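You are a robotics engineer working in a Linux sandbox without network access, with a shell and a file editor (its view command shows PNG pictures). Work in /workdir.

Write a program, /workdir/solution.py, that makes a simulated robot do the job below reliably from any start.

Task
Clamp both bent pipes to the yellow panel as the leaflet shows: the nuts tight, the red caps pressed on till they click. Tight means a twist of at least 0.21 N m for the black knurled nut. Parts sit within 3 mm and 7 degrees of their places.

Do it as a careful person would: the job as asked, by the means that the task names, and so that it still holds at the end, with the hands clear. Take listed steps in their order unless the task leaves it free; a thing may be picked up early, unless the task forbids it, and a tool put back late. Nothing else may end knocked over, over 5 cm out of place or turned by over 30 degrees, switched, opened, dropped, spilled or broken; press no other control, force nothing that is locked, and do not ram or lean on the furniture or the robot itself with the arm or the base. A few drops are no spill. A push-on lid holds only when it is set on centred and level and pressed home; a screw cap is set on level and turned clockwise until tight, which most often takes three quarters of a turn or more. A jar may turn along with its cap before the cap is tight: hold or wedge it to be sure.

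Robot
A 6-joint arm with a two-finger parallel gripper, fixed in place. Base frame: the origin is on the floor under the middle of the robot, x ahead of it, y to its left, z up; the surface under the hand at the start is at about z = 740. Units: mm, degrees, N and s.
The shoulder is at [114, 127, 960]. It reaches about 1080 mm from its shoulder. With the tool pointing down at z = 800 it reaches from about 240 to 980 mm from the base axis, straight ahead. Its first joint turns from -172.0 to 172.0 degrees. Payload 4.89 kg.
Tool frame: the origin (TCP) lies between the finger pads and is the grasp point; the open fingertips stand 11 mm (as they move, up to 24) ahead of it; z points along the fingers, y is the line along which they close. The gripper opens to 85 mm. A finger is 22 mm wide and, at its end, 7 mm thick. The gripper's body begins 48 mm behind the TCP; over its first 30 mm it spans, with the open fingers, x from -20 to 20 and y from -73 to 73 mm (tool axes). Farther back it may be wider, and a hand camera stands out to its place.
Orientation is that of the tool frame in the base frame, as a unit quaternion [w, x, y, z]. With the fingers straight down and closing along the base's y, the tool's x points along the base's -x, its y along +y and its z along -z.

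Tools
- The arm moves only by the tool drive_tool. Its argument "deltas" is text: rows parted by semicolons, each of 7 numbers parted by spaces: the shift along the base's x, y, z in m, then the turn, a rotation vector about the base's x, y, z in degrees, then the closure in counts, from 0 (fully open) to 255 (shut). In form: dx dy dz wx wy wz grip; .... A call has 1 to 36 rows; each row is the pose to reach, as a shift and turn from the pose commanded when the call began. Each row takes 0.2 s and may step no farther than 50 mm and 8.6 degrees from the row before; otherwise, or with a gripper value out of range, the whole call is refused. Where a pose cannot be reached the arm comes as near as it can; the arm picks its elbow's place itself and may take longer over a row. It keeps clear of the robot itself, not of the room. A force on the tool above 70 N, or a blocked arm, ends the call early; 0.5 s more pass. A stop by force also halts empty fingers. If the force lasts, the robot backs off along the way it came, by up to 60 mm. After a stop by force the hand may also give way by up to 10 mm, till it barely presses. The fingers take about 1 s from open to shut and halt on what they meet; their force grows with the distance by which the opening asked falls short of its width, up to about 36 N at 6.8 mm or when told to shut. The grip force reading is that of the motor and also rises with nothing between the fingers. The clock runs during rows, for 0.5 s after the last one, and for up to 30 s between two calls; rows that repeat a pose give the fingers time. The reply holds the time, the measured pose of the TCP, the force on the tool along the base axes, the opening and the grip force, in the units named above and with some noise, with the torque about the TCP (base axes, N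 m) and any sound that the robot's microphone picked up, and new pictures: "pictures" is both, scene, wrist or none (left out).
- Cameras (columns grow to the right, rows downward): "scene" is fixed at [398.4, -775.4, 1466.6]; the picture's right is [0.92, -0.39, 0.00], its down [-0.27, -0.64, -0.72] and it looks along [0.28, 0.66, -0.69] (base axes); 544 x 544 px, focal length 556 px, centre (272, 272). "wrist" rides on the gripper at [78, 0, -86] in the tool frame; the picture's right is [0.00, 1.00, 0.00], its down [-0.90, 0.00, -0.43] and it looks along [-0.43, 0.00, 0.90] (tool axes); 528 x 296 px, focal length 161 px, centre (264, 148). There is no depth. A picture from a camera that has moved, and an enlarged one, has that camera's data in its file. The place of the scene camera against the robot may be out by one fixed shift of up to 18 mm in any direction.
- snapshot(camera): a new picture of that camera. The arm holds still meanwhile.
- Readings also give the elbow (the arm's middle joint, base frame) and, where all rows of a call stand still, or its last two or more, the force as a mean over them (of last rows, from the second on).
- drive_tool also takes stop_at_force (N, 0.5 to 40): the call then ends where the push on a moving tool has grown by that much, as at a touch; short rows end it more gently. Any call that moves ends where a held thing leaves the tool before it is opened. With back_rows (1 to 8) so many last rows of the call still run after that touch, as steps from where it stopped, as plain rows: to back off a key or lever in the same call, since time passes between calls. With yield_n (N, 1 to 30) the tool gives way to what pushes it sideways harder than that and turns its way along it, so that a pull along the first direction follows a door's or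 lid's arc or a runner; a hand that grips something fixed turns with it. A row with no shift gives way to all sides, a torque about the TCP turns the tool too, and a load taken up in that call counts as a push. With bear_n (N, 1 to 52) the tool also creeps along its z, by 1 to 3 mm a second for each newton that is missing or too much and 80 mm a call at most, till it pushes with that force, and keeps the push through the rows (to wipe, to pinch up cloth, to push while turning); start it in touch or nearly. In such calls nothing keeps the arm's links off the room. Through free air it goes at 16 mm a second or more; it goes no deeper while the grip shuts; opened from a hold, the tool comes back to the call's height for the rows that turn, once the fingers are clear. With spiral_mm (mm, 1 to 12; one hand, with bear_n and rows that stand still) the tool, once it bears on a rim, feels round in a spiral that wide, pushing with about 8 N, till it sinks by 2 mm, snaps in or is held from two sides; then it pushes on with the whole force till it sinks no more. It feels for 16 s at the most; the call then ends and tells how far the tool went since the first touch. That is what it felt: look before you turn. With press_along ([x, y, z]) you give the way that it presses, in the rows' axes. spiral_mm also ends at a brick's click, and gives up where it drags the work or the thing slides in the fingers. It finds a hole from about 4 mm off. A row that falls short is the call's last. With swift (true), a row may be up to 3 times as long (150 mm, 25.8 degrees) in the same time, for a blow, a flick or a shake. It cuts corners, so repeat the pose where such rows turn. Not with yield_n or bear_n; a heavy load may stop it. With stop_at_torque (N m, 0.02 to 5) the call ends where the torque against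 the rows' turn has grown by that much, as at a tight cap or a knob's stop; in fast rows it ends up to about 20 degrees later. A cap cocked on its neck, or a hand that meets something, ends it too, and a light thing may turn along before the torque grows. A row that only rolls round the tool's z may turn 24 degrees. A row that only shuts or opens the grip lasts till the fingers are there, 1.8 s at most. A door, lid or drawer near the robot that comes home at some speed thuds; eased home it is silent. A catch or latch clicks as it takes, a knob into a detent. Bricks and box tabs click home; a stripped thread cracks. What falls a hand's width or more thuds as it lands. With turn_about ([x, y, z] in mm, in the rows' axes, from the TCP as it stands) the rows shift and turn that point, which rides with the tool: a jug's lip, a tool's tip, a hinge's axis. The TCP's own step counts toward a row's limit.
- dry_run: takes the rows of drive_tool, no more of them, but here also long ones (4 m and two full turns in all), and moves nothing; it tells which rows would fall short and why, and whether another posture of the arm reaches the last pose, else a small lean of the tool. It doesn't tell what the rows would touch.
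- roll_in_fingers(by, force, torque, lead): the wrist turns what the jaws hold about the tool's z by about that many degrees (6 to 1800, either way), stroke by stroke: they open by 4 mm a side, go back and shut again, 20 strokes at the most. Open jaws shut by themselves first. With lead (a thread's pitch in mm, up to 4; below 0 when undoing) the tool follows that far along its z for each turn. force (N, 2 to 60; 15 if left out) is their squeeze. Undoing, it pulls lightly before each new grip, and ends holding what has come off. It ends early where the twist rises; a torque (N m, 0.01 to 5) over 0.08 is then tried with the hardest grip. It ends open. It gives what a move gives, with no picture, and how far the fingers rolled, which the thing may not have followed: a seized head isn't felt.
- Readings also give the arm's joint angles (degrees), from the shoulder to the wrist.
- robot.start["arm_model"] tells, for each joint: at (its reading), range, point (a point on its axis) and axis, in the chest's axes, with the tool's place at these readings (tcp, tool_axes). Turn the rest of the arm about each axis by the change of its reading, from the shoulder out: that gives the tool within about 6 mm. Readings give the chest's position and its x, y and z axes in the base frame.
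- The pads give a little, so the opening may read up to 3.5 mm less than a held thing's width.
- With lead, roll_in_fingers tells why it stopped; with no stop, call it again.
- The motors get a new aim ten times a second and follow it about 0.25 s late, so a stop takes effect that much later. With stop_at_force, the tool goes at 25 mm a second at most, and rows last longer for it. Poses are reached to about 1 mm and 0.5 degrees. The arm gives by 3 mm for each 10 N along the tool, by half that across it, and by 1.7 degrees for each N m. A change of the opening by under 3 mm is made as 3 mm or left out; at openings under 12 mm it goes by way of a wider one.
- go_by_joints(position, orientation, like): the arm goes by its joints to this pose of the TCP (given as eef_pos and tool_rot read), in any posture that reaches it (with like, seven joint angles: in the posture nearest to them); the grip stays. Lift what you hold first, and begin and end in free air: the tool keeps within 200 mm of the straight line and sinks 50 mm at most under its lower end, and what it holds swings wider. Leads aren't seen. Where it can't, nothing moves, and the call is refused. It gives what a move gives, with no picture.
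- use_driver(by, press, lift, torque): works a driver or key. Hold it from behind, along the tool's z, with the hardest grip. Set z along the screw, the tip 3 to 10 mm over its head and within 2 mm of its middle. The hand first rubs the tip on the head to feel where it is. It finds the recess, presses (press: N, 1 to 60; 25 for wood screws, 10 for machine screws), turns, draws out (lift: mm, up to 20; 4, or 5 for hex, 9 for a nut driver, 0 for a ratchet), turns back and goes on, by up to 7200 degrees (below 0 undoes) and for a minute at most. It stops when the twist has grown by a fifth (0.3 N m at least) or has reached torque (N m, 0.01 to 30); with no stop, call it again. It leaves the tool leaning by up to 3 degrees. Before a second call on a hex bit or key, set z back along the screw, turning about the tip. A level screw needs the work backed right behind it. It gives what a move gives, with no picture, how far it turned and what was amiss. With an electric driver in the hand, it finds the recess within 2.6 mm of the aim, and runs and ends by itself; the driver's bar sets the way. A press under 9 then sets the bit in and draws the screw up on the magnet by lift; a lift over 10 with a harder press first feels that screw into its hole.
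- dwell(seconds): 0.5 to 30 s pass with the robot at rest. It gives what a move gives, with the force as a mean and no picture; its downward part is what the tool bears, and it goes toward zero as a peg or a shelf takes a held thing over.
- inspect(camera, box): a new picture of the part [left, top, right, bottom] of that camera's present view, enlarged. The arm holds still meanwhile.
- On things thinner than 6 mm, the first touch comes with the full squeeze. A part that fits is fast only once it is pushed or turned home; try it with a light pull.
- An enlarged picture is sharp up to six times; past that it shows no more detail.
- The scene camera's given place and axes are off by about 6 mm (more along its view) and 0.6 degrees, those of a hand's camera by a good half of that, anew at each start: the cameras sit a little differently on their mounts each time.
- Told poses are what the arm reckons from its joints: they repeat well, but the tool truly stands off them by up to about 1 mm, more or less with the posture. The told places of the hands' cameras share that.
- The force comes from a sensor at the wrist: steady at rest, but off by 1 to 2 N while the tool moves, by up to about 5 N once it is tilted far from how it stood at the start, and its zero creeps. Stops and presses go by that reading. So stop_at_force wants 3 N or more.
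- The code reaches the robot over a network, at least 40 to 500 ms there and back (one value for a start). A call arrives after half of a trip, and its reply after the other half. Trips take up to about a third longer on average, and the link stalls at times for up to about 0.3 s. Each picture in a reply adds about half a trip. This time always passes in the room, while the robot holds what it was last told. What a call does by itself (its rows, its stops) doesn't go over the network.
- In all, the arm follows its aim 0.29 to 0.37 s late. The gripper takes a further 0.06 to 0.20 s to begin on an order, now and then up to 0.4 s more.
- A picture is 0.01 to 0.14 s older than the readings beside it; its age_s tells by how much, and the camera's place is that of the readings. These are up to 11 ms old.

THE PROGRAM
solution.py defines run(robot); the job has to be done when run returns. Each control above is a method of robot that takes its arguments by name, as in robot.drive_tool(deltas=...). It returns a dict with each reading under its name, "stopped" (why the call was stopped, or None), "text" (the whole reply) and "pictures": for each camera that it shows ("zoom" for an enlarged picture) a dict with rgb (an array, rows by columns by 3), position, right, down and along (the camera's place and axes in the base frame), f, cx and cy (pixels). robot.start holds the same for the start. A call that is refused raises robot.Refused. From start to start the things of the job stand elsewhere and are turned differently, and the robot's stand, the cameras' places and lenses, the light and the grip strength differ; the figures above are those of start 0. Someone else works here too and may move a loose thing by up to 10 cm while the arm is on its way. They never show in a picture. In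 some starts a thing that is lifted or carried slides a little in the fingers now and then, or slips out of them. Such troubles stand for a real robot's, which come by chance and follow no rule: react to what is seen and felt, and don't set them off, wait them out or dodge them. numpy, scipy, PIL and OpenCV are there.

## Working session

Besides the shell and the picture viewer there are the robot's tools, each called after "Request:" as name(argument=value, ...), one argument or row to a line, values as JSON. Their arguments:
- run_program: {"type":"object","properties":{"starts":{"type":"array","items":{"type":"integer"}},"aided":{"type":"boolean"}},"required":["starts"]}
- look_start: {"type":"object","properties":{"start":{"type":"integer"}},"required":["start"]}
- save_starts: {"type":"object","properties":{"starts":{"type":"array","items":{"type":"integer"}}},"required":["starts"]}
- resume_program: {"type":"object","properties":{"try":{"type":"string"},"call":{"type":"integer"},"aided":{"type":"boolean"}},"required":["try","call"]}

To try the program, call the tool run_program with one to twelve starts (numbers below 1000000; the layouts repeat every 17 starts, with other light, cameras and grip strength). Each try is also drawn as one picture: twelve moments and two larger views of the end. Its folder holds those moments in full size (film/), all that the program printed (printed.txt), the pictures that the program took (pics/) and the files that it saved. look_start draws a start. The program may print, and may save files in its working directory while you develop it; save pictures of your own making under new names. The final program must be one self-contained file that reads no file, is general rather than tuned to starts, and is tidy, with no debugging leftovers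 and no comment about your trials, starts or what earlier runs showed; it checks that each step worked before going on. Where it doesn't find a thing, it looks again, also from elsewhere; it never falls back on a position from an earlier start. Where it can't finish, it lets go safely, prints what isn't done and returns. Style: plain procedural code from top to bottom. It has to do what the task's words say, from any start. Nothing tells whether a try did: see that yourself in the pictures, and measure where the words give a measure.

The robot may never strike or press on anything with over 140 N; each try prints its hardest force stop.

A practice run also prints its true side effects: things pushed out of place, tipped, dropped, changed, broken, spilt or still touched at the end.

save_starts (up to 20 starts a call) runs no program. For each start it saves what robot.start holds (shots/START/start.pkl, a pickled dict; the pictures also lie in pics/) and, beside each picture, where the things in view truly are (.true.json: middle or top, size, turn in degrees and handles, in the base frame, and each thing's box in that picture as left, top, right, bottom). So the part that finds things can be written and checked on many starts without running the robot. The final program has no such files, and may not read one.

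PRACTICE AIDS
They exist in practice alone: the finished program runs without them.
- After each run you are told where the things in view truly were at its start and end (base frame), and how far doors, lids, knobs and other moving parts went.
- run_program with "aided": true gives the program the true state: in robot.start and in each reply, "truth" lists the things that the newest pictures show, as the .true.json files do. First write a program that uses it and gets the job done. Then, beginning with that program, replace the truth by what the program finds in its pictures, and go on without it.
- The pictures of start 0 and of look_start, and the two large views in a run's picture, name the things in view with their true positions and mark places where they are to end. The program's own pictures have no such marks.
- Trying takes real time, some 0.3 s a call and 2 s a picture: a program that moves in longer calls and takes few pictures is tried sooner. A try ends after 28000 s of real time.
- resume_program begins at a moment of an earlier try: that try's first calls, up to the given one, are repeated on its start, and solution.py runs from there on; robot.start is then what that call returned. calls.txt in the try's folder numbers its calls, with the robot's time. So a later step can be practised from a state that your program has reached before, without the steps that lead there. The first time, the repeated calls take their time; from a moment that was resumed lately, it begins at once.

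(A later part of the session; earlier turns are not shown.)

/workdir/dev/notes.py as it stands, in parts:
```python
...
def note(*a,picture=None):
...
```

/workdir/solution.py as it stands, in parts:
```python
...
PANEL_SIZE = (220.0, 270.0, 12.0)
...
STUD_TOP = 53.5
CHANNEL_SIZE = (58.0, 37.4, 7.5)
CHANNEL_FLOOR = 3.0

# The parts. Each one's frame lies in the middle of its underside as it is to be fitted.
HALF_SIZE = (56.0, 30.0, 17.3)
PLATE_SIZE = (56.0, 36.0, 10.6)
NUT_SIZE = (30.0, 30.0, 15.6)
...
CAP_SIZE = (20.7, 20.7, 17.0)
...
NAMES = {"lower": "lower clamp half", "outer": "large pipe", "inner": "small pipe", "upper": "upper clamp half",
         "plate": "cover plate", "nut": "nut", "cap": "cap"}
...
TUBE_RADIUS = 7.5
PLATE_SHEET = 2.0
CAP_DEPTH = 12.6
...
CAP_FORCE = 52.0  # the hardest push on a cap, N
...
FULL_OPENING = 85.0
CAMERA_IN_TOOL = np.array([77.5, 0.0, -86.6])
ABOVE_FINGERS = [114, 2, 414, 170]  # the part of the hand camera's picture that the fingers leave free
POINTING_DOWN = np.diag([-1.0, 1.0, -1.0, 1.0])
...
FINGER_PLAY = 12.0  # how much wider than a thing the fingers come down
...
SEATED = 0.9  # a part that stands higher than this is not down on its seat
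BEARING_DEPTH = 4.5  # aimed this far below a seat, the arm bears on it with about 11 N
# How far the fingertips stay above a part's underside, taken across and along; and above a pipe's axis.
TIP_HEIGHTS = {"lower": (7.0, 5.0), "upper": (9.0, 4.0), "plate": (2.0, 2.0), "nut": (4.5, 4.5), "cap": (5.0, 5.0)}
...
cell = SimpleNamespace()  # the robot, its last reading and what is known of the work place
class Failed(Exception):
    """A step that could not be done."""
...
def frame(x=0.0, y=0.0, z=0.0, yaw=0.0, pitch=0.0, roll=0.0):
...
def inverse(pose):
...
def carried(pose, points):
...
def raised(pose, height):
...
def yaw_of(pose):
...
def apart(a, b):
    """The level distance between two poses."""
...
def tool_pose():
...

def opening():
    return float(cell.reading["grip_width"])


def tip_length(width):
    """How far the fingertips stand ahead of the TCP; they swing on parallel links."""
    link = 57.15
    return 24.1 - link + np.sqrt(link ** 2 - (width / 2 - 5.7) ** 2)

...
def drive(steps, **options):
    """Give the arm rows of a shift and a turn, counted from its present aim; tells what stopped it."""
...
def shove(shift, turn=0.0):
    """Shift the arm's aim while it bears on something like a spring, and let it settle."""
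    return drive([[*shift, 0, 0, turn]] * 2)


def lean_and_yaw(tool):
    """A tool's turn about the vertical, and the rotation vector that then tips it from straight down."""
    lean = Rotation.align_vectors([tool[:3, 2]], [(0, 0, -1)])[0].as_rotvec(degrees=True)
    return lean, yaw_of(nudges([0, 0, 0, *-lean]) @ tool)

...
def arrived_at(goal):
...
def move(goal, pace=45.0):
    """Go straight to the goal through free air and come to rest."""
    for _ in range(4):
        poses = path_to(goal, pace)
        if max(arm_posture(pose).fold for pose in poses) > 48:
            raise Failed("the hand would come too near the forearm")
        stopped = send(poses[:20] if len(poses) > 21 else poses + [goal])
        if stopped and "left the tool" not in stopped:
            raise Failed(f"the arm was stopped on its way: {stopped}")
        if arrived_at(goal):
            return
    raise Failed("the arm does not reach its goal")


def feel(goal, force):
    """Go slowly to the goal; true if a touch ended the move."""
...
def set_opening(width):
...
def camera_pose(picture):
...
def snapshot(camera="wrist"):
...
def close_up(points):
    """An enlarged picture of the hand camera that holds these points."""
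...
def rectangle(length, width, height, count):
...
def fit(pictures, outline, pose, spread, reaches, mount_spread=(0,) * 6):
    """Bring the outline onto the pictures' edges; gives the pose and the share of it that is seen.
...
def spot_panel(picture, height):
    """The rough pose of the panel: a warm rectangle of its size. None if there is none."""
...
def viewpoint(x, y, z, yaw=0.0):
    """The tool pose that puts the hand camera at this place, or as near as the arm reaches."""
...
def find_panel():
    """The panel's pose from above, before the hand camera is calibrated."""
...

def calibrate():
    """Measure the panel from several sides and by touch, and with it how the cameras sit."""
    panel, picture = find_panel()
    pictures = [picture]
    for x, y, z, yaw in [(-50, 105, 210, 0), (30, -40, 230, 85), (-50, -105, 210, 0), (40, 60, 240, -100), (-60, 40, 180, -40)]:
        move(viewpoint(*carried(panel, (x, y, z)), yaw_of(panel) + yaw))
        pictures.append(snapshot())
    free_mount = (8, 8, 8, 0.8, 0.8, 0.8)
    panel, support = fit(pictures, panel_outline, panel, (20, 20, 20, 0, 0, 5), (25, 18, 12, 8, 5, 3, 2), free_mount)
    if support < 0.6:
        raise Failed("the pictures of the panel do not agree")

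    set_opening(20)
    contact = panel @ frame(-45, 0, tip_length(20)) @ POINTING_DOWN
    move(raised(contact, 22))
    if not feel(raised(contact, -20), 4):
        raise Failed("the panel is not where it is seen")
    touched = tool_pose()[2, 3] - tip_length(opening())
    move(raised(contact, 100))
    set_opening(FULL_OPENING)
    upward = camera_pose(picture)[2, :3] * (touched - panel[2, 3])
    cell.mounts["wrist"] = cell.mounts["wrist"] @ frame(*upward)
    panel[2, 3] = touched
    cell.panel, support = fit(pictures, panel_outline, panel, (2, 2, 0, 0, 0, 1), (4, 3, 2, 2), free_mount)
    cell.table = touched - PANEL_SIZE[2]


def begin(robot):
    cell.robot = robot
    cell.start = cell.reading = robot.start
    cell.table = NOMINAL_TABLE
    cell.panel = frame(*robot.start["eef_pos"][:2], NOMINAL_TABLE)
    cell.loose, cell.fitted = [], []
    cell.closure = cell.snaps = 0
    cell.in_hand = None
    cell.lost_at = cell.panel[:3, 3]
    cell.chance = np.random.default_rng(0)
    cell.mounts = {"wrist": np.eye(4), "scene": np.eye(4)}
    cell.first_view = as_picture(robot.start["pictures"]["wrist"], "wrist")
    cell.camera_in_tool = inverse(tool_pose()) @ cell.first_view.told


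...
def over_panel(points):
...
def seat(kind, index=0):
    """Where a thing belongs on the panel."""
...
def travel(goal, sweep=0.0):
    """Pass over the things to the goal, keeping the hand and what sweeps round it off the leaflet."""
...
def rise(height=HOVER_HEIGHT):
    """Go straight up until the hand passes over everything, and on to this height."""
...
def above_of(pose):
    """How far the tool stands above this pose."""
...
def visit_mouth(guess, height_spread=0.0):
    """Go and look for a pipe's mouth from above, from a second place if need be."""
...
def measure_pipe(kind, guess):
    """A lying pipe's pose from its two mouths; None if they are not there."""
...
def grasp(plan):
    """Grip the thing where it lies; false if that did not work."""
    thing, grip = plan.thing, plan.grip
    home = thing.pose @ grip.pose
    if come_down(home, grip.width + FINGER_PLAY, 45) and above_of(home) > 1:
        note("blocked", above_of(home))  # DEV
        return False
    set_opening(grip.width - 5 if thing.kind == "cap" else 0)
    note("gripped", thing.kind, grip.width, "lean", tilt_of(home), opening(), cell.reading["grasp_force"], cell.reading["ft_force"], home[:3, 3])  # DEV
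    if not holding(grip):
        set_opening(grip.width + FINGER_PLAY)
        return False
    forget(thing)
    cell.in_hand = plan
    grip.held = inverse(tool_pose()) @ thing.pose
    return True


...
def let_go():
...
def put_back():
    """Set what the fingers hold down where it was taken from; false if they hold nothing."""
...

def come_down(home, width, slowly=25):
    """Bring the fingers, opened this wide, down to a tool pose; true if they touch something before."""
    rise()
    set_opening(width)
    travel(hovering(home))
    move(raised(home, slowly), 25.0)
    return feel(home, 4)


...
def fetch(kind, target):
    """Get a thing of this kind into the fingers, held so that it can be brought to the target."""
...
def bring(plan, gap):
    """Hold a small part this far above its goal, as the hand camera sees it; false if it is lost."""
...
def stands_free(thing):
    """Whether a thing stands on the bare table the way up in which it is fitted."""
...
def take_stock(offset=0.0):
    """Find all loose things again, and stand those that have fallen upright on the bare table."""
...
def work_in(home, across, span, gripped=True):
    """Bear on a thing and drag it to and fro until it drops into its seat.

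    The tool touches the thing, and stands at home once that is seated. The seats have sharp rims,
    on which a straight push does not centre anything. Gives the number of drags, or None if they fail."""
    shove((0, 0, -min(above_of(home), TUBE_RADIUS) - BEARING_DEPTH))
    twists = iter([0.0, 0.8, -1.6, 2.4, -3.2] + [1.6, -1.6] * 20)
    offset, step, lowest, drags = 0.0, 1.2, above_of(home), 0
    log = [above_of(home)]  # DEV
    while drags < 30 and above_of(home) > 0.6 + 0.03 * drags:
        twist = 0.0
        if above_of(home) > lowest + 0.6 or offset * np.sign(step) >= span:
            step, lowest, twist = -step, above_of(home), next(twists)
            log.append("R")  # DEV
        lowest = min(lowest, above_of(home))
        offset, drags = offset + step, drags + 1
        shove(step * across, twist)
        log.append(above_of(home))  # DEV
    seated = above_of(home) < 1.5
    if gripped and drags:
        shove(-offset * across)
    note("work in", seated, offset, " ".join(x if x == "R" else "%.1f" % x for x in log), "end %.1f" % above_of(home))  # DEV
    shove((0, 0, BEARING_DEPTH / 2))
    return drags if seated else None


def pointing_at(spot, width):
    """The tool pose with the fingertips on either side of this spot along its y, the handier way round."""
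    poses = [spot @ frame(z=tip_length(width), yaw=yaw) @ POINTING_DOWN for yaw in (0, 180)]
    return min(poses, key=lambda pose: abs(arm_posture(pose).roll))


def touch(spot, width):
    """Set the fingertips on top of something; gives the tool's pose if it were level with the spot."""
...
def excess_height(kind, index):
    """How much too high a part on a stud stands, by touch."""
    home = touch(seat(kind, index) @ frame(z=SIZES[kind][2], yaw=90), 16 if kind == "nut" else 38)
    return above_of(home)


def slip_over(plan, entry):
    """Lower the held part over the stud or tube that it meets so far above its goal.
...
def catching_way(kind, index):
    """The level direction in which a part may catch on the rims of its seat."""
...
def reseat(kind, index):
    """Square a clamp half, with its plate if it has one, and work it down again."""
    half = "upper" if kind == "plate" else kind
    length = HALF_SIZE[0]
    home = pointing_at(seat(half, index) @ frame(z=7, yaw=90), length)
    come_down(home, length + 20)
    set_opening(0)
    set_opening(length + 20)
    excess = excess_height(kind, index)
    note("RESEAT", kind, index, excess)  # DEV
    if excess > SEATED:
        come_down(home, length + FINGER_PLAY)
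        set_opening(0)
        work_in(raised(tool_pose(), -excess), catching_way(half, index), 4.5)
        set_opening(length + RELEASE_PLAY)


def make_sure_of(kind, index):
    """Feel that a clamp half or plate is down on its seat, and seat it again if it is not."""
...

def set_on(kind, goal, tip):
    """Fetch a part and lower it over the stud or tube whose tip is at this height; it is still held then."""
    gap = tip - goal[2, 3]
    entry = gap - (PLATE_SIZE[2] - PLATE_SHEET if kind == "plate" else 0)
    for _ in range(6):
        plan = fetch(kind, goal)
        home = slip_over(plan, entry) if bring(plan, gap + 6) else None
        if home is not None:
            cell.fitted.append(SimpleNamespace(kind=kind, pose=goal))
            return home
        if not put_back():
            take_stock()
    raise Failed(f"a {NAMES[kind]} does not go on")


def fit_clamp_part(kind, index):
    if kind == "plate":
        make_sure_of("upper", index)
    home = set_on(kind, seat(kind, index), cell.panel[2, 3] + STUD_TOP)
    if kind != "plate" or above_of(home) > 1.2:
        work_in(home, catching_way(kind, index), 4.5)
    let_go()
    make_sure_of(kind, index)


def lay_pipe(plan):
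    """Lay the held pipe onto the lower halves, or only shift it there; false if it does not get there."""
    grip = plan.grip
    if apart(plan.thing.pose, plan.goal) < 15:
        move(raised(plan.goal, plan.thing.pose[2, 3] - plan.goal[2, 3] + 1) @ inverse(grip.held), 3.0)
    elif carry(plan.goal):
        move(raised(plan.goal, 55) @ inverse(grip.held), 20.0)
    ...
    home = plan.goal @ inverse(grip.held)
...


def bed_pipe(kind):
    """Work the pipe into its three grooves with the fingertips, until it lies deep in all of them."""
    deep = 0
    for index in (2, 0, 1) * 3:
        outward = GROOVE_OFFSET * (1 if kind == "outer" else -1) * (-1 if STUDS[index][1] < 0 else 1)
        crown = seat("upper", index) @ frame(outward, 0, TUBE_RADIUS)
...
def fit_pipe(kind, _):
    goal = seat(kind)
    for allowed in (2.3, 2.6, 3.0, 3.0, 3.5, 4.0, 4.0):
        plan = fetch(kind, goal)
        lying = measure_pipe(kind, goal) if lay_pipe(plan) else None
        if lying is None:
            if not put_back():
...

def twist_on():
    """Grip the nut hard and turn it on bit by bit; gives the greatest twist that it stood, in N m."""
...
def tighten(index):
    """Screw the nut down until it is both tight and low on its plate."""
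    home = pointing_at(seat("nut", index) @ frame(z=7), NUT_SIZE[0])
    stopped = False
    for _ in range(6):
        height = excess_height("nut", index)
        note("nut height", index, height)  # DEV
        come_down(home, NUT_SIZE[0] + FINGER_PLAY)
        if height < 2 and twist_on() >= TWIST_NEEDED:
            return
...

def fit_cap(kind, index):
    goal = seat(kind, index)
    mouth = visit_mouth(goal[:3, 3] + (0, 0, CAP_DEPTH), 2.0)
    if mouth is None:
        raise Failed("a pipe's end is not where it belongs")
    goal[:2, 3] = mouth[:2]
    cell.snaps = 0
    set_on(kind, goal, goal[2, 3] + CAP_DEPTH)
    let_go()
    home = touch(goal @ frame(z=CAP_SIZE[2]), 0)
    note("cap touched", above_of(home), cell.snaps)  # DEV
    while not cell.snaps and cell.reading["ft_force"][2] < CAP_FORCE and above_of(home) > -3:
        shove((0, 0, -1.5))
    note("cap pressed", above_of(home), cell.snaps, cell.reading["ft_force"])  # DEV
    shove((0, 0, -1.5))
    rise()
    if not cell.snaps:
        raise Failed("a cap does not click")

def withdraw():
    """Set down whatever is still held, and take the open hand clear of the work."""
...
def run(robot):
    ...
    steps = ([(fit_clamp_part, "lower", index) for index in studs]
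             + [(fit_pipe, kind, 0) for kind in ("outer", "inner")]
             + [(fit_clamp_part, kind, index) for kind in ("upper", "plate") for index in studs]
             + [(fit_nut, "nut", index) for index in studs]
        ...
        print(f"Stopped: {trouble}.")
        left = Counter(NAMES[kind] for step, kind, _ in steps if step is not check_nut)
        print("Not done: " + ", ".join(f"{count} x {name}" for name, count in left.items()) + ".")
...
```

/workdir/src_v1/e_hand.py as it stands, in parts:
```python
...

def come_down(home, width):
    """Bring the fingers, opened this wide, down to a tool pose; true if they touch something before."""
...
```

```bash
cd /workdir && grep -h -B2 -A3 -E "EVENT.*(left|thud)" runs/044_start4[3-9]/printed.txt runs/043_start43/printed.txt runs/045*/printed.txt | cut -c1-210 | head -120; grep -c SLID runs/04[2-4]*/printed.txt
```

```text
 349.3 gripped nut 30.00 lean 0.00 29.70 32.60 [0.1, -0.1, 0.4] [ 549.27 -349.39  768.28] 
LIFT 6 nut 349.3
 353.9 EVENT thud stopped in row 10: the held thing left the tool; the commanded pose is now the measured one [675.3 -64.9 885.4] 0.00 
 there 6.300000000000011 False
 355.6 PUT BACK False 
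DROP 6 nut
--
 there 7.099999999999909 True
 661.3 PUT BACK True 
 667.4 EVENT thud stopped in row 3: the held thing left the tool; the commanded pose is now the measured one [ 653.5 -282.   863.8] 0.00 
 674.6 mouth 1.00 [ 0.67 -0.73  0.  ] [n038]
 680.6 mouth 1.00 [0.66 2.2  0.  ] [n039]
 687.8 mouth 1.00 [ 0.21 -0.01  0.  ] [n040]
--
 there 12.100000000000023 True
 706.9 PUT BACK True 
 721.9 EVENT None stopped in row 7: the held thing left the tool; the commanded pose is now the measured one [ 745.7 -410.4  830.6] 0.00 
 732.4 look upper 0.83 1.00 [0.17 0.13] [n042]
 739.6 gripped upper 30.00 lean 0.00 30.00 32.30 [0.5, -0.2, 0.1] [554.29 130.47 772.78] 
LIFT 15 upper 739.6
--
 there 9.400000000000091 True
1380.9 PUT BACK True 
1386.5 EVENT thud stopped in row 18: the held thing left the tool; the commanded pose is now the measured one [ 619.  -530.5  885.5] 0.00 
DROP 30 nut
[('cap', np.float32(0.67)), ('cap', np.float32(0.67)), ('cap', np.float32(0.7)), ('cap', np.float32(0.71)), ('inner', np.float32(1.0)), ('lower', np.float32(0.7)), ('lower', np.float32(0.73)), ('lower', np.floa
1414.9 mouth 0.98 [-0.83 -1.08  0.  ] [n084]
--
 116.4 gripped plate 36.00 lean 0.00 36.10 20.40 [0.4, -0.1, 0.0] [ 712.44 -431.89  764.32] 
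LIFT 1 plate 116.4
 118.0 EVENT None stopped in row 5: the held thing left the tool; the commanded pose is now the measured one [ 712.3 -431.9  864.5] 0.00 
 there 3.0 False
 119.4 PUT BACK False 
DROP 1 plate
--
 there 9.0 True
1314.3 PUT BACK True 
1318.4 EVENT thud stopped in row 10: the held thing left the tool; the commanded pose is now the measured one [ 694.1 -475.6  884. ] 14.70 
DROP 28 cap
[('cap', np.float32(0.65)), ('cap', np.float32(0.71)), ('cap', np.float32(0.74)), ('cap', np.float32(0.75)), ('inner', np.float32(0.99)), ('lower', np.float32(0.79)), ('lower', np.float32(0.8)), ('lower', np.fl
1358.4 mouth 1.00 [ 0.47 -0.39  0.  ] [n068]
--
1932.4 gripped nut 30.00 lean 0.00 29.30 19.90 [-0.5, 0.7, 0.6] [ 733.09 -575.96  767.4 ] 
LIFT 42 nut 1932.4
1934.1 EVENT None stopped in row 6: the held thing left the tool; the commanded pose is now the measured one [ 733.1 -575.6  877.6] 0.00 
 there 3.199999999999818 False
1935.6 PUT BACK False 
DROP 42 nut
--
 142.9 gripped plate 36.00 lean 0.00 36.00 21.50 [0.4, -0.1, 0.8] [701.87 -90.35 765.02] 
LIFT 1 plate 142.9
 144.9 EVENT None stopped in row 7: the held thing left the tool; the commanded pose is now the measured one [702.1 -90.4 885.3] 1.90 
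 there 2.0 False
 144.9 PUT BACK False 
DROP 1 plate
--
1204.4 gripped outer 15.00 lean 32.00 14.80 22.20 [1.8, 0.6, 2.5] [1039.94  141.1   800.  ] 
LIFT 24 outer 1204.4
1206.1 EVENT None stopped in row 6: the held thing left the tool; the commanded pose is now the measured one [1039.8  141.1  884.8] 0.00 
 there 3.3999999999998636 False
1207.8 PUT BACK False 
DROP 24 outer
--
1248.0 gripped plate 36.00 lean 0.00 36.00 21.90 [0.0, 0.5, 1.8] [706.31 -90.73 765.02] 
LIFT 25 plate 1248.0
1249.8 EVENT None stopped in row 6: the held thing left the tool; the commanded pose is now the measured one [705.8 -90.4 877.3] 0.00 
 there 3.2000000000000455 False
1251.2 PUT BACK False 
DROP 25 plate
--
1347.1 gripped upper 30.00 lean 0.00 30.00 21.50 [0.4, 0.0, 2.0] [786.71 131.89 772.6 ] 
LIFT 27 upper 1347.1
1349.0 EVENT None stopped in row 7: the held thing left the tool; the commanded pose is now the measured one [786.5 131.7 885. ] 0.00 
 there 1.900000000000091 False
1349.0 PUT BACK False 
DROP 27 upper
--
1635.9 gripped plate 36.00 lean 0.00 36.00 21.60 [0.8, 0.5, 1.2] [702.67 -92.82 765.02] 
LIFT 33 plate 1635.9
1638.0 EVENT thud stopped in row 7: the held thing left the tool; the commanded pose is now the measured one [702.8 -92.3 885.3] 19.90 
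 there 2.099999999999909 False
1638.0 PUT BACK False 
DROP 33 plate
--
 there 8.600000000000136 True
1972.7 PUT BACK True 
1984.1 EVENT None stopped in row 11: the held thing left the tool; the commanded pose is now the measured one [ 663.8 -394.   780.8] 16.10 
1994.3 mouth 1.00 [1.6 2.3 0. ] [n105]
1998.0 mouth 1.00 [4.87 2.96 0.  ] [n106]
2006.2 mouth 1.00 [-0.02 -0.02  0.  ] [n107]
--
2121.8 gripped inner 15.00 lean 0.00 14.80 22.20 [0.7, -0.2, 2.0] [ 913.78 -246.64  801.83] 
LIFT 43 inner 2121.8
2123.8 EVENT None stopped in row 6: the held thing left the tool; the commanded pose is now the measured one [ 914.1 -245.5  885.9] 0.00 
 there 3.699999999999818 False
2125.5 PUT BACK False 
DROP 43 inner
--
 131.7 gripped plate 36.00 lean 0.00 36.00 22.30 [-0.1, 0.2, 1.0] [ 630.78 -255.13  764.91] 
LIFT 1 plate 131.7
 133.6 EVENT thud stopped in row 7: the held thing left the tool; the commanded pose is now the measured one [ 630.8 -255.4  885.4] 1.60 
 there 1.9000000000000057 False
 133.6 PUT BACK False 
DROP 1 plate
--
 595.4 gripped nut 30.00 lean 0.00 29.60 21.80 [0.3, 0.8, -0.4] [ 645.79 -575.76  767.99] 
LIFT 11 nut 595.4
 601.3 EVENT None stopped in row 15: the held thing left the tool; the commanded pose is now the measured one [ 888.9 -227.   884.9] 0.00 
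 there 5.899999999999977 False
 601.3 PUT BACK False 
DROP 11 nut
--
 804.5 gripped upper 30.00 lean 0.00 30.00 21.60 [0.3, 0.0, -0.3] [743.62 -21.13 772.49] 
LIFT 15 upper 804.5
 806.3 EVENT None stopped in row 6: the held thing left the tool; the commanded pose is now the measured one [744.  -21.1 875.5] 0.00 
 there 3.2000000000000455 False
 807.7 PUT BACK False 
DROP 15 upper
--
 996.5 gripped inner 15.00 lean 24.00 14.80 22.00 [1.0, 0.9, 0.3] [ 855.84 -555.75  804.11] 
runs/042_start39/printed.txt:0
runs/042_start40/printed.txt:0
runs/043_start39/printed.txt:0
runs/043_start41/printed.txt:0
runs/043_start42/printed.txt:0
runs/043_start43/printed.txt:1
runs/044_start43/printed.txt:1
runs/044_start44/printed.txt:0
runs/044_start45/printed.txt:0
runs/044_start46/printed.txt:0
runs/044_start47/printed.txt:0
runs/044_start48/printed.txt:0
runs/044_start49/printed.txt:0
runs/044_start50/printed.txt:0
```

```bash
cd /workdir && cp -r src src_v2 && python3 - <<'E'
import re
def sub(path,a,b,n=1):
    s=open(path).read(); assert s.count(a)>=1,(path,a); 
    if n==1: assert s.count(a)==1,(path,a,s.count(a))
    open(path,'w').write(s.replace(a,b))
A,B,C,D,E,S,F,G=['src/'+x+'.py' for x in 'a_base b_panel c_find d_plan e_hand e_stray f_fit g_job'.split()]
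sub(A,'BEARING_DEPTH = 4.5  # aimed this far below a seat, the arm bears on it with about 11 N\n',
 'BEARING = 8.0  # the push with which a thing is worked into its seat, N\nSIDE_FORCE = 6.5  # a harder push from the side may shift the panel, N\nSTIFFNESS = 2.5  # of arm and fingers together, N/mm\n')
sub(A,'''def opening():
    return float(cell.reading["grip_width"])
''','''def opening():
    return float(cell.reading["grip_width"])


def load():
    """The force on the tool, less what it was when the tool last came to rest in free air."""
    return np.subtract(cell.reading["ft_force"], cell.tare)
''')
sub(A,'''        if arrived_at(goal):
            return
''','''        if arrived_at(goal):
            cell.tare = cell.reading["ft_force"]
            return
''')
sub(A,'''    return drive([[*shift, 0, 0, turn]] * 2)
''','''    return drive([[*shift, 0, 0, turn]] * 2)


def bear(shift=(0, 0, 0), turn=0.0):
    """Shove the tool along while it keeps a steady, light push downwards."""
    shove(np.subtract(shift, (0, 0, np.clip((BEARING - load()[2]) / STIFFNESS, -1, 3))), turn)
''')
# panel
s=open(B).read()
i=s.index('def calibrate():'); j=s.index('def begin(robot):')
s=s[:i]+'''def sight_panel():
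    """The panel's pose as it shows from above, always from the same side."""
    rise()
    set_opening(FULL_OPENING)
    guess = cell.panel
    for _ in range(3):
        travel(viewpoint(*carried(guess, (-40, 0, 270))))
        picture = close_up(carried(guess, rectangle(PANEL_SIZE[0] + 30, PANEL_SIZE[1] + 30, 0, 2)[:, :3]))
        pose, support = fit([picture], panel_outline, guess, (10, 10, 0, 0, 0, 3), (16, 10, 6, 4, 3, 2))
        note("panel", (inverse(cell.panel) @ pose)[:2, 3], yaw_of(pose) - yaw_of(cell.panel), support)  # DEV
        if support > 0.7 and apart(pose, guess) < 8:
            return pose
        guess = pose if support > 0.7 else spot_panel(snapshot(), guess[2, 3])
        guess = cell.panel if guess is None else guess
    raise Failed("the yellow panel is no longer in sight")


def follow_panel():
    """The panel lies loose on the table: see how far it has shifted, with all that is on it."""
    sighting = sight_panel()
    shift = sighting @ inverse(cell.sighting)
    for thing in cell.fitted + [thing for thing in cell.loose if over_panel(thing.pose[:3, 3]) and not stands_free(thing)]:
        thing.pose = shift @ thing.pose
    cell.panel, cell.sighting = shift @ cell.panel, sighting


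def panel_from_all_sides():
    """The panel's pose from pictures all round it, which also show how the hand camera sits; and the pictures."""
    for _ in range(3):
        cell.mounts["wrist"] = np.eye(4)
        panel, picture = find_panel()
        pictures = [picture]
        for *eye, yaw in PANEL_VIEWS:
            move(viewpoint(*carried(panel, eye), yaw_of(panel) + yaw))
            pictures.append(snapshot())
        panel, support = fit(pictures, panel_outline, panel, (20, 20, 20, 0, 0, 5), (25, 18, 12, 8, 5, 3, 2), MOUNT_PLAY)
        note("all sides", support)  # DEV
        if support > 0.6:
            return panel, pictures
    raise Failed("the pictures of the panel do not agree")


def calibrate():
    """Measure the panel by sight and by touch, and with it the table's height and the hand camera's seat."""
    panel, pictures = panel_from_all_sides()
    set_opening(20)
    contact = panel @ frame(-45, 0, tip_length(20)) @ POINTING_DOWN
    move(raised(contact, 22))
    if not feel(raised(contact, -20), 4):
        raise Failed("the panel is not where it is seen")
    touched = tool_pose()[2, 3] - tip_length(opening())
    upward = camera_pose(pictures[0])[2, :3] * (touched - panel[2, 3])
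    cell.mounts["wrist"] = cell.mounts["wrist"] @ frame(*upward)
    panel[2, 3] = touched
    cell.panel, _ = fit(pictures, panel_outline, panel, (2, 2, 0, 0, 0, 1), (4, 3, 2, 2), MOUNT_PLAY)
    cell.table = touched - PANEL_SIZE[2]
    cell.sighting = sight_panel()
    if apart(cell.sighting, cell.panel) > 2:
        cell.panel = cell.sighting


'''+s[j:]
s=s.replace("    cell.closure = cell.snaps = 0\n","    cell.closure = cell.snaps = cell.tare = 0\n")
open(B,'w').write(s)
sub(A,'CHANNEL_FLOOR = 3.0\n','CHANNEL_FLOOR = 3.0\nPANEL_VIEWS = [(-50, 105, 210, 0), (30, -40, 230, 85), (-50, -105, 210, 0), (40, 60, 240, -100), (-60, 40, 180, -40)]\n')
sub(A,'ABOVE_FINGERS =','MOUNT_PLAY = (8, 8, 8, 0.8, 0.8, 0.8)  # how far the hand camera may sit off its told place\nABOVE_FINGERS =')
# come_down
sub(E,'def come_down(home, width, slowly=25):','def come_down(home, width):')
sub(E,'    move(raised(home, slowly), 25.0)\n','    move(raised(home, 45), 25.0)\n')
sub(E,'come_down(home, grip.width + FINGER_PLAY, 45)','come_down(home, grip.width + FINGER_PLAY)')
# work_in
s=open(F).read()
i=s.index('    shove((0, 0, -min(above_of(home), TUBE_RADIUS)'); j=s.index('def pointing_at')
s=s[:i]+'''    for _ in range(6):
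        if load()[2] < BEARING - 2 and above_of(home) > -3:
            bear()
    twists = iter([0.0, 0.8, -1.6, 2.4, -3.2] + [1.6, -1.6] * 20)
    offset, way, lowest, drags = 0.0, 1, above_of(home), 0
    log = ["%.1f(%.0f)" % (above_of(home), load()[2])]  # DEV
    while drags < 40 and 0.6 + 0.025 * drags < above_of(home) < 15:
        twist = 0.0
        if above_of(home) > lowest + 0.6 or way * offset >= span or -way * load() @ across > SIDE_FORCE:
            way, lowest, twist = -way, above_of(home), next(twists)
            log.append("R(%.0f,%.0f)" % (load() @ across, load()[2]))  # DEV
        lowest = min(lowest, above_of(home))
        offset, drags = offset + 1.2 * way, drags + 1
        bear(1.2 * way * across, twist)
        log.append("%.1f" % above_of(home))  # DEV
    seated = above_of(home) < 1.6
    if gripped and drags:
        bear(-offset * across)
    note("work in", seated, offset, " ".join(log), "end %.1f" % above_of(home))  # DEV
    shove((0, 0, 1.5))
    return drags if seated else None


'''+s[j:]
s=s.replace('''    """How much too high a part on a stud stands, by touch."""
''','''    """How much too high a part on a stud stands, by touch."""
    follow_panel()
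''')
s=s.replace('''    excess = excess_height(kind, index)
    note("RESEAT", kind, index, excess)  # DEV
    if excess > SEATED:
        come_down(home, length + FINGER_PLAY)
''','''    excess = excess_height(kind, index)
    note("RESEAT", kind, index, excess)  # DEV
    if excess > SEATED:
        come_down(at_ends(), length + FINGER_PLAY)
''').replace('''    home = pointing_at(seat(half, index) @ frame(z=7, yaw=90), length)
    come_down(home, length + 20)
''','''    at_ends = lambda: pointing_at(seat(half, index) @ frame(z=7, yaw=90), length)
    come_down(at_ends(), length + 20)
''')
open(F,'w').write(s)

s=open(G).read()
i=s.index('def set_on('); j=s.index('def lay_pipe')
s=s[:i]+'''def aim_for(kind, index):
    """Where a small part belongs as things stand now, and how far the stud or tube that takes it rises above that."""
    follow_panel()
    goal = seat(kind, index)
    if kind != "cap":
        return goal, cell.panel[2, 3] + STUD_TOP - goal[2, 3]
    mouth = visit_mouth(goal[:3, 3] + (0, 0, CAP_DEPTH), 2.0)
    if mouth is None:
        raise Failed("a pipe's end is not where it belongs")
    goal[:2, 3] = mouth[:2]
    return goal, CAP_DEPTH


def set_on(kind, index):
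    """Fetch a part and lower it over its stud or tube; gives the tool's pose for it to be home, and still holds it."""
    for _ in range(6):
        goal, gap = aim_for(kind, index)
        plan = fetch(kind, goal)
        entry = gap - (PLATE_SIZE[2] - PLATE_SHEET if kind == "plate" else 0)
        cell.snaps = 0
        home = slip_over(plan, entry) if bring(plan, gap + 6) else None
        if home is not None:
            cell.fitted.append(SimpleNamespace(kind=kind, pose=goal))
            return home
        if not put_back():
            take_stock()
    raise Failed(f"a {NAMES[kind]} does not go on")


def fit_clamp_part(kind, index):
    if kind == "plate":
        make_sure_of("upper", index)
    home = set_on(kind, index)
    if kind != "plate" or above_of(home) > 1.2:
        work_in(home, catching_way(kind, index), 4.5)
    let_go()
    make_sure_of(kind, index)


'''+s[j:]
s=s.replace('''    for index in (2, 0, 1) * 3:
        outward''','''    for index in (2, 0, 1) * 4:
        if deep < 2:
            follow_panel()
        outward''').replace("    deep = 0\n    for index in (2, 0, 1) * 4:\n        if deep < 2:","    deep, drags = 0, None\n    for index in (2, 0, 1) * 4:\n        if drags != 0:")
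s=s.replace('''    goal = seat(kind)
    for allowed in (2.3, 2.6, 3.0, 3.0, 3.5, 4.0, 4.0):
        plan''','''    for allowed in (2.3, 2.6, 3.0, 3.0, 3.5, 4.0, 4.0):
        follow_panel()
        goal = seat(kind)
        plan''')
s=s.replace('''                cell.fitted.append(SimpleNamespace(kind=kind, pose=goal))
                return
            lying = measure_pipe(kind, goal)''','''                cell.fitted.append(SimpleNamespace(kind=kind, pose=seat(kind)))
                return
            lying = measure_pipe(kind, seat(kind))''')
s=s.replace('''def twist_on():''','''def check_pipe(kind, _):
    if not bed_pipe(kind):
        raise Failed(f"the {NAMES[kind]} has left its grooves")


def twist_on():''')
s=s.replace('''    home = pointing_at(seat("nut", index) @ frame(z=7), NUT_SIZE[0])
    stopped = False
''','''    stopped = False
''').replace('''        note("nut height", index, height)  # DEV
''','''        note("nut height", index, height)  # DEV
        home = pointing_at(seat("nut", index) @ frame(z=7), NUT_SIZE[0])
''')
s=s.replace('    set_on(kind, seat(kind, index), cell.panel[2, 3] + STUD_TOP)\n','    set_on(kind, index)\n')
i=s.index('def fit_cap('); j=s.index('def withdraw')
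s=s[:i]+'''def fit_cap(kind, index):
    set_on(kind, index)
    let_go()
    for turn in (0, 90, 45):
        home = touch(cell.fitted[-1].pose @ frame(z=CAP_SIZE[2], yaw=turn), 0)
        note("cap touched", above_of(home), cell.snaps)  # DEV
        while not cell.snaps and load()[2] < CAP_FORCE and above_of(home) > -3:
            shove((0, 0, -1.5))
        note("cap pressed", above_of(home), cell.snaps, cell.reading["ft_force"])  # DEV
        shove((0, 0, -1.5))
        rise()
        if cell.snaps:
            return
    raise Failed("a cap does not click")


'''+s[j:]
s=s.replace('''             + [(fit_pipe, kind, 0) for kind in ("outer", "inner")]
''','''             + [(fit_pipe, "outer", 0), (fit_pipe, "inner", 0), (check_pipe, "outer", 0)]
''').replace("if step is not check_nut)","if step not in (check_pipe, check_nut))")
open(G,'w').write(s)
E
cat >> dev/notes.py <<'E'
_failed_init=Failed.__init__
def _init(self,*a):
    import traceback; _failed_init(self,*a)
    print('FAILED:',a,[f.name for f in traceback.extract_stack()[-7:-1]],tool_pose()[:3,3],cell.reading['ft_force'],flush=True)
Failed.__init__=_init
E
python3 dev/build.py dev && python3 -c "import ast;ast.parse(open('solution.py').read())"; grep -n "BEARING_DEPTH" solution.py
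```

```text
(no output)
```

Request:
run_program(
  starts=[43],
)

```text
start 43: the program ran to its end; ended at 2668 s after 1330 calls; force stops 0; side effects: none; picture: runs/057_start43/film.png
truly, at the start (base frame, mm): 
truly, at the end (base frame, mm): green clamp shell middle [703.0, -160.0, 763.0], turned -90.0 degrees; green clamp shell middle [786.0, -81.0, 781.0], turned 0.0 degrees; steel cover plate middle [787.0, -80.0, 786.0], turned -1.0 degrees; green clamp shell middle [704.0, 0.0, 763.0], turned 90.0 degrees; green clamp shell middle [705.0, 0.0, 781.0], turned 90.0 degrees; steel cover plate middle [705.0, 0.0, 786.0], turned 90.0 degrees; green clamp shell middle [786.0, -80.0, 763.0], turned 0.0 degrees; green clamp shell middle [703.0, -160.0, 781.0], turned 90.0 degrees; steel cover plate middle [703.0, -160.0, 786.0], turned 91.0 degrees; large bent pipe middle [710.0, -80.0, 797.0], turned -90.0 degrees; small bent pipe middle [709.0, -80.0, 797.0], turned -90.0 degrees; black knurled nut middle [786.0, -80.0, 799.0], turned -141.0 degrees; black knurled nut middle [704.0, 1.0, 799.0], turned -23.0 degrees; black knurled nut middle [703.0, -159.0, 799.0], turned -138.0 degrees; red pipe cap middle [618.0, -174.0, 829.0], turned -84.0 degrees; red pipe cap middle [645.0, -144.0, 829.0], turned 61.0 degrees
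0.02 [0.   0.15 0.1  0.21 0.27 0.26 0.27 0.28 0.33] 32.80 
== STEP 4 cap 0 t=2462.8
2469.7 panel [-0.38 -0.26] -0.02 0.96 
2472.5 mouth 1.00 [-0.61 -0.77 -0.29] [n058]
2478.8 look cap 0.85 0.95 [0.09 0.18] [n059]
2486.6 gripped cap 20.70 lean 0.00 20.50 19.00 [0.0, -0.2, 0.1] [ 749.8  -508.49  769.35] 
2494.1 in hand cap 0.79 [ 0.82 -0.11 -0.  ] [ 0.01 -0.03 -0.  ] 20.10 [n060]
2496.8 down cap [ 0.48 -0.27 12.5 ] entry 12.60 [0.1, -1.2, -0.3] 
2501.9 spiral [-0.62  0.23  3.  ] [0.0, -0.1, 0.6] stopped in row 2: it sank and bears again, or is held from two sides; the commanded pose is now the measured one 
2513.1 cap touched 1.34 0 
2519.6 EVENT snap None [646.4 -14.5 861.3] 0.00 
2519.6 cap pressed -0.16 1 [-4.7, 0.5, 19.3] 
== STEP 3 cap 1 t=2523.3
2527.3 panel [-0.02  0.14] -0.01 0.94 
2530.1 mouth 1.00 [-0.11 -0.94 -0.45] [n061]
2535.1 look cap 0.88 0.98 [0.14 0.97] [n062]
2543.0 gripped cap 20.70 lean 0.00 20.80 19.40 [0.3, -0.3, -0.3] [ 572.18 -455.86  769.35] 
2549.5 in hand cap 0.97 [-0.95 -0.51 -0.01] [-0.1   0.99  0.  ] 20.80 [n063]
2552.6 down cap [ 0.11 -0.34  1.54] entry 12.60 [-0.1, -0.9, 0.9] 
2562.2 cap touched 1.54 0 
2568.7 EVENT snap None [ 645.7 -144.6  861.2] 0.00 
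2568.7 cap pressed -0.26 1 [-4.5, 1.5, 19.2] 
== STEP 2 cap 2 t=2572.4
2576.4 panel [-0.13  0.06] 0.02 0.95 
2579.3 mouth 1.00 [-0.77 -0.97 -1.25] [n064]
2584.3 look cap 0.87 0.95 [0.21 0.18] [n065]
2592.4 gripped cap 20.70 lean 0.00 20.80 19.10 [0.1, -0.2, -0.4] [ 511.12 -281.24  769.35] 
2598.9 in hand cap 0.97 [-0.33 -0.37  0.01] [-0.   0.8  0. ] 20.80 [n066]
2602.0 down cap [0.03 0.01 1.4 ] entry 12.60 [0.6, -0.5, 0.0] 
2609.9 cap touched 1.44 0 
2616.5 EVENT snap None [619.1  16.  861.4] 0.00 
2616.5 cap pressed -0.06 1 [-4.6, 0.1, 18.9] 
== STEP 1 cap 3 t=2620.2
2624.3 panel [0.03 0.04] 0.02 0.96 
2627.3 mouth 1.00 [ 0.07 -1.06 -1.12] [n067]
2632.3 look cap 0.85 0.98 [ 0.28 -0.13] [n068]
2640.2 gripped cap 20.70 lean 0.00 20.50 18.80 [0.1, -0.4, -0.2] [875.73 -74.84 769.35] 
2647.5 in hand cap 1.00 [-0.28 -0.23  0.  ] [-0.04  0.82  0.  ] 20.50 [n069]
2650.6 down cap [-0.13 -0.27  1.51] entry 12.60 [0.1, -1.0, 1.0] 
2660.7 EVENT snap stopped in row 5: the force on the tool changed by as much as was asked; the commanded pose now lies on the row's line, as far along as the tool got [ 618.8 -174.6  862.3] 0.00 
2660.7 cap touched 0.84 1 
2660.7 cap pressed 0.84 1 [-0.1, -0.5, 0.0] 
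Both pipes are clamped, the nuts are tight and the caps have clicked.
2663.1 PUT BACK False
```

```bash
cd /workdir; grep -v -E " (look|mouth|gripped|in hand|down) " runs/057_start43/printed.txt | awk '{ if ($2=="panel") { gsub(/[\[\]]/," "); if ($3*$3+$4*$4<0.25) next } print }' | cut -c1-250
```

```text
  17.6 all sides 0.99 
  44.9 found ['cap', 'cap', 'cap', 'cap', 'inner', 'lower', 'lower', 'lower', 'nut', 'nut', 'nut', 'nut', 'outer', 'plate', 'plate', 'plate', 'upper', 'upper', 'upper'] [718.49 -77.96 752.44] 0.04 
== STEP 21 lower 2 t=44.9
  84.9 spiral [-2.18  0.31  1.44] [-0.7, 0.3, 0.6] stopped in row 2: it sank and bears again, or is held from two sides; the commanded pose is now the measured one 
 110.2 work in True -0.00 1.2(10) 1.2 1.2 1.3 R(-7,7) 1.2 1.2 1.2 1.2 1.1 1.1 R(7,6) 1.1 1.1 1.1 1.1 1.1 1.2 R(-7,8) 1.1 1.1 1.0 end 1.0 
 128.6 excess lower 2 -0.47 
== STEP 20 lower 0 t=128.6
 178.8 spiral [-0.65 -0.67 -1.18] [-1.2, -4.5, 8.8] None 
 181.0 work in True 0.00 -1.2(10) end -1.2 
 190.4 panel  -1.48 -1.47  -0.65 1.00 
 198.0 excess lower 0 -0.37 
== STEP 19 lower 1 t=198.0
 228.4 work in True 0.00 0.2(9) end 0.2 
 245.4 excess lower 1 -0.67 
== STEP 18 outer 0 t=245.4
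 280.7 EVENT thud stopped in row 4: the held thing left the tool; the commanded pose is now the measured one [759.4 169.  931.1] 0.00 
 280.7 PUT BACK False 
 299.1 STOCK [] [] 
 364.9 pipe lies outer [-0.64 -1.34  1.55 -1.35  0.47  0.76] -2.73 0.66 
 389.3 work in True -8.40 4.7(8) 5.2 5.8 R(-4,9) 5.8 5.8 5.3 5.0 4.2 3.7 3.1 2.2 0.7 end 0.7 
 407.2 work in True 0.00 -0.1(9) end -0.1 
 420.0 work in True 0.00 -0.3(7) end -0.3 
== STEP 17 inner 0 t=424.3
 483.2 pipe lies inner [0.07 0.1  0.29 0.1  0.18 0.32] 0.23 0.10 
 516.0 work in True -2.40 5.9(6) 6.1 6.0 6.0 5.9 5.9 6.2 5.7 5.8 5.8 R(-5,8) 5.8 5.6 5.4 4.8 4.5 4.1 3.6 3.2 2.3 1.3 0.2 end 0.2 
 534.2 work in True 0.00 0.1(7) end 0.1 
 545.2 work in True 0.00 -0.3(7) end -0.3 
== STEP 16 outer 0 t=548.2
 563.5 work in True 0.00 -0.3(8) end -0.3 
 577.4 work in True 0.00 0.0(7) end 0.0 
 589.9 work in True 0.00 -0.2(8) end -0.2 
== STEP 15 upper 2 t=594.2
 625.5 spiral [-0.03 -0.04  3.78] [0.1, -0.6, 0.6] stopped in row 2: it sank and bears again, or is held from two sides; the commanded pose is now the measured one 
 638.6 work in True -2.40 3.8(8) 3.7 R(-7,10) 3.8 3.8 1.9 1.8 1.7 R(8,7) 0.8 0.8 end 0.3 
 658.5 excess upper 2 -0.07 
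== STEP 14 upper 0 t=658.5
 698.3 work in True -1.20 3.4(7) 3.4 3.9 3.9 R(-8,7) 3.9 4.0 4.0 0.5 end 0.4 
 714.0 excess upper 0 -0.27 
== STEP 13 upper 1 t=714.0
 741.8 work in True 0.00 0.6(7) end 0.6 
 758.6 excess upper 1 -0.27 
== STEP 12 plate 2 t=758.6
 773.2 excess upper 2 0.13 
 818.2 excess plate 2 0.53 
== STEP 11 plate 0 t=818.2
 832.9 excess upper 0 -0.17 
 873.6 excess plate 0 0.43 
== STEP 10 plate 1 t=873.6
 886.4 excess upper 1 0.03 
 928.8 excess plate 1 0.23 
== STEP 9 nut 2 t=928.8
 943.2 excess plate 2 0.63 
 987.1 nut height 2 7.10 
1066.9 rolled 1070.00 None None [-0.57  0.09 -2.88] 
1141.4 rolled 1070.00 None None [ 0.03  0.09 -2.38] 
1163.5 rolled 18.00 the twist at the wrist rose to the torque asked for None [-0.47 -0.01  0.82] 
1179.7 nut height 2 -0.50 
1202.2 twist 0.31 0.01 [0.   0.26 0.19 0.19 0.16 0.09 0.1  0.12 0.16 0.2  0.25 0.28 0.31] 32.50 
== STEP 8 nut 0 t=1203.5
1216.2 excess plate 0 0.43 
1257.5 nut height 0 7.20 
1334.9 rolled 970.00 None None [-0.53  0.47 -2.08] 
1404.0 rolled 970.00 None None [-0.23  0.37 -2.58] 
1435.7 rolled 198.00 the twist at the wrist rose to the torque asked for None [-0.43  0.07 -0.88] 
1451.6 nut height 0 -0.40 
1467.6 twist 0.30 -0.03 [0.   0.13 0.19 0.27 0.27 0.3 ] 33.10 
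== STEP 7 nut 1 t=1468.9
1483.4 excess plate 1 0.23 
1502.7 EVENT None stopped in row 7: the held thing left the tool; the commanded pose is now the measured one [ 617.6 -529.1  885.3] 0.00 
1502.7 PUT BACK False 
1548.2 examined cap 3.38 [  37.69 -428.8   -11.83] [0.02 0.02 1.  ] [n039]
   ex01
1581.5 examined cap 3.53 [158.78   6.63 -11.84] [0.01 0.01 1.  ] [n040]
   ex02
1601.7 examined nut 3.20 [   9.3  -392.      3.24] [-0.  0. -1.] [n041]
   ex03
1601.7 STOCK [] ['nut'] 
1601.7 RIGHT nut [ 0.  0. -1.] (np.float64(133.75030047860415), 30.0, np.float64(54.26228513430633), np.float64(35.737714865693704), array([ 0.77, -0.64,  0.  ]), array([ 697.25, -399.51,  755.44])) 
1695.4 examined cap 3.52 [158.69   6.68 -11.69] [0.02 0.01 1.  ] [n042]
   ex04
1715.1 examined nut 2.21 [ -14.76 -320.03    3.  ] [ 0.77 -0.64  0.01] [n043]
   ex05
1730.3 examined nut 1.51 [-78.09   7.5   11.87] [-0.95  0.05  0.3 ] [n044]
   ex06
1745.9 examined nut 0.34 [-54.81 366.38   3.55] [-0.1   0.99  0.03] [n045]
   ex07
1745.9 STOCK ['nut'] [] 
1753.4 FETCH FAILED nut 0 False 
1799.7 examined cap 3.44 [158.83   6.59 -11.49] [-0.   -0.01  1.  ] [n046]
   ex08
1819.4 examined nut 2.27 [ -14.57 -320.37    3.11] [ 0.77 -0.64  0.02] [n047]
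   ex09
1834.4 examined nut 1.51 [-78.23   6.77  12.15] [-0.95  0.04  0.3 ] [n048]
   ex10
1867.8 examined nut 1.25 [335.99 134.73   3.51] [-0.05 -1.    0.01] [n049]
   ex11
1884.5 examined nut 0.34 [-56.62 389.33   0.98] [ 0.18 -0.95  0.27] [n050]
   ex12
1884.5 STOCK ['nut'] [] 
1884.5 FETCH FAILED nut 0 False 
1920.8 examined nut 2.33 [ -14.66 -320.44    2.82] [ 0.77 -0.64  0.03] [n051]
   ex13
1920.8 STOCK [] ['nut'] 
1920.8 RIGHT nut [ 0.77 -0.64 -0.  ] (np.float64(116.37609914268317), np.float64(15.6), np.float64(15.757162918514213), np.float64(5.41989327474406), array([0.64, 0.77, 0.  ]), array([ 698.17, -410.24,  755.44])) 
2004.5 examined cap 3.36 [158.65   6.51 -11.73] [ 0.01 -0.01  1.  ] [n052]
   ex14
2024.2 examined nut 2.32 [ -14.81 -330.72    3.11] [0.65 0.76 0.01] [n053]
   ex15
2024.2 STOCK [] ['nut'] 
2024.2 RIGHT nut [ 0.65  0.76 -0.  ] (np.float64(36.2556837253767), 30.0, np.float64(33.591645923948725), np.float64(59.43006135746495), array([0., 0., 1.]), array([574.29, 152.18, 740.44])) 
2115.2 examined cap 3.30 [158.76   6.57 -11.56] [0. 0. 1.] [n054]
   ex16
2132.1 examined nut 3.18 [-145.26  228.96  -12.6 ] [-0.    0.02  1.  ] [n055]
   ex17
2132.1 STOCK [] [] 
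2170.7 nut height 1 7.00 
2247.9 rolled 990.00 None None [-0.39  0.14 -1.78] 
2318.1 rolled 990.00 None None [-0.09 -0.36 -3.08] 
2349.8 rolled 188.00 the twist at the wrist rose to the torque asked for None [-0.09 -0.16  0.22] 
2365.0 nut height 1 -0.40 
2386.3 twist 0.31 -0.02 [0.   0.18 0.13 0.17 0.19 0.2  0.23 0.22 0.24 0.28 0.29 0.31] 32.70 
== STEP 6 nut 2 t=2387.4
2404.0 nut height 2 -0.40 
2428.6 twist 0.31 0.02 [0.   0.29 0.23 0.25 0.21 0.16 0.16 0.14 0.08 0.12 0.14 0.17 0.21 0.28 0.31] 33.20 
== STEP 5 nut 0 t=2429.7
2442.7 nut height 0 -0.50 
2461.6 twist 0.33 -0.02 [0.   0.15 0.1  0.21 0.27 0.26 0.27 0.28 0.33] 32.80 
== STEP 4 cap 0 t=2462.8
2501.9 spiral [-0.62  0.23  3.  ] [0.0, -0.1, 0.6] stopped in row 2: it sank and bears again, or is held from two sides; the commanded pose is now the measured one 
2513.1 cap touched 1.34 0 
2519.6 EVENT snap None [646.4 -14.5 861.3] 0.00 
2519.6 cap pressed -0.16 1 [-4.7, 0.5, 19.3] 
== STEP 3 cap 1 t=2523.3
2562.2 cap touched 1.54 0 
2568.7 EVENT snap None [ 645.7 -144.6  861.2] 0.00 
2568.7 cap pressed -0.26 1 [-4.5, 1.5, 19.2] 
== STEP 2 cap 2 t=2572.4
2609.9 cap touched 1.44 0 
2616.5 EVENT snap None [619.1  16.  861.4] 0.00 
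2616.5 cap pressed -0.06 1 [-4.6, 0.1, 18.9] 
== STEP 1 cap 3 t=2620.2
2660.7 EVENT snap stopped in row 5: the force on the tool changed by as much as was asked; the commanded pose now lies on the row's line, as far along as the tool got [ 618.8 -174.6  862.3] 0.00 
2660.7 cap touched 0.84 1 
2660.7 cap pressed 0.84 1 [-0.1, -0.5, 0.0] 
Both pipes are clamped, the nuts are tight and the caps have clicked.
2663.1 PUT BACK False 
```

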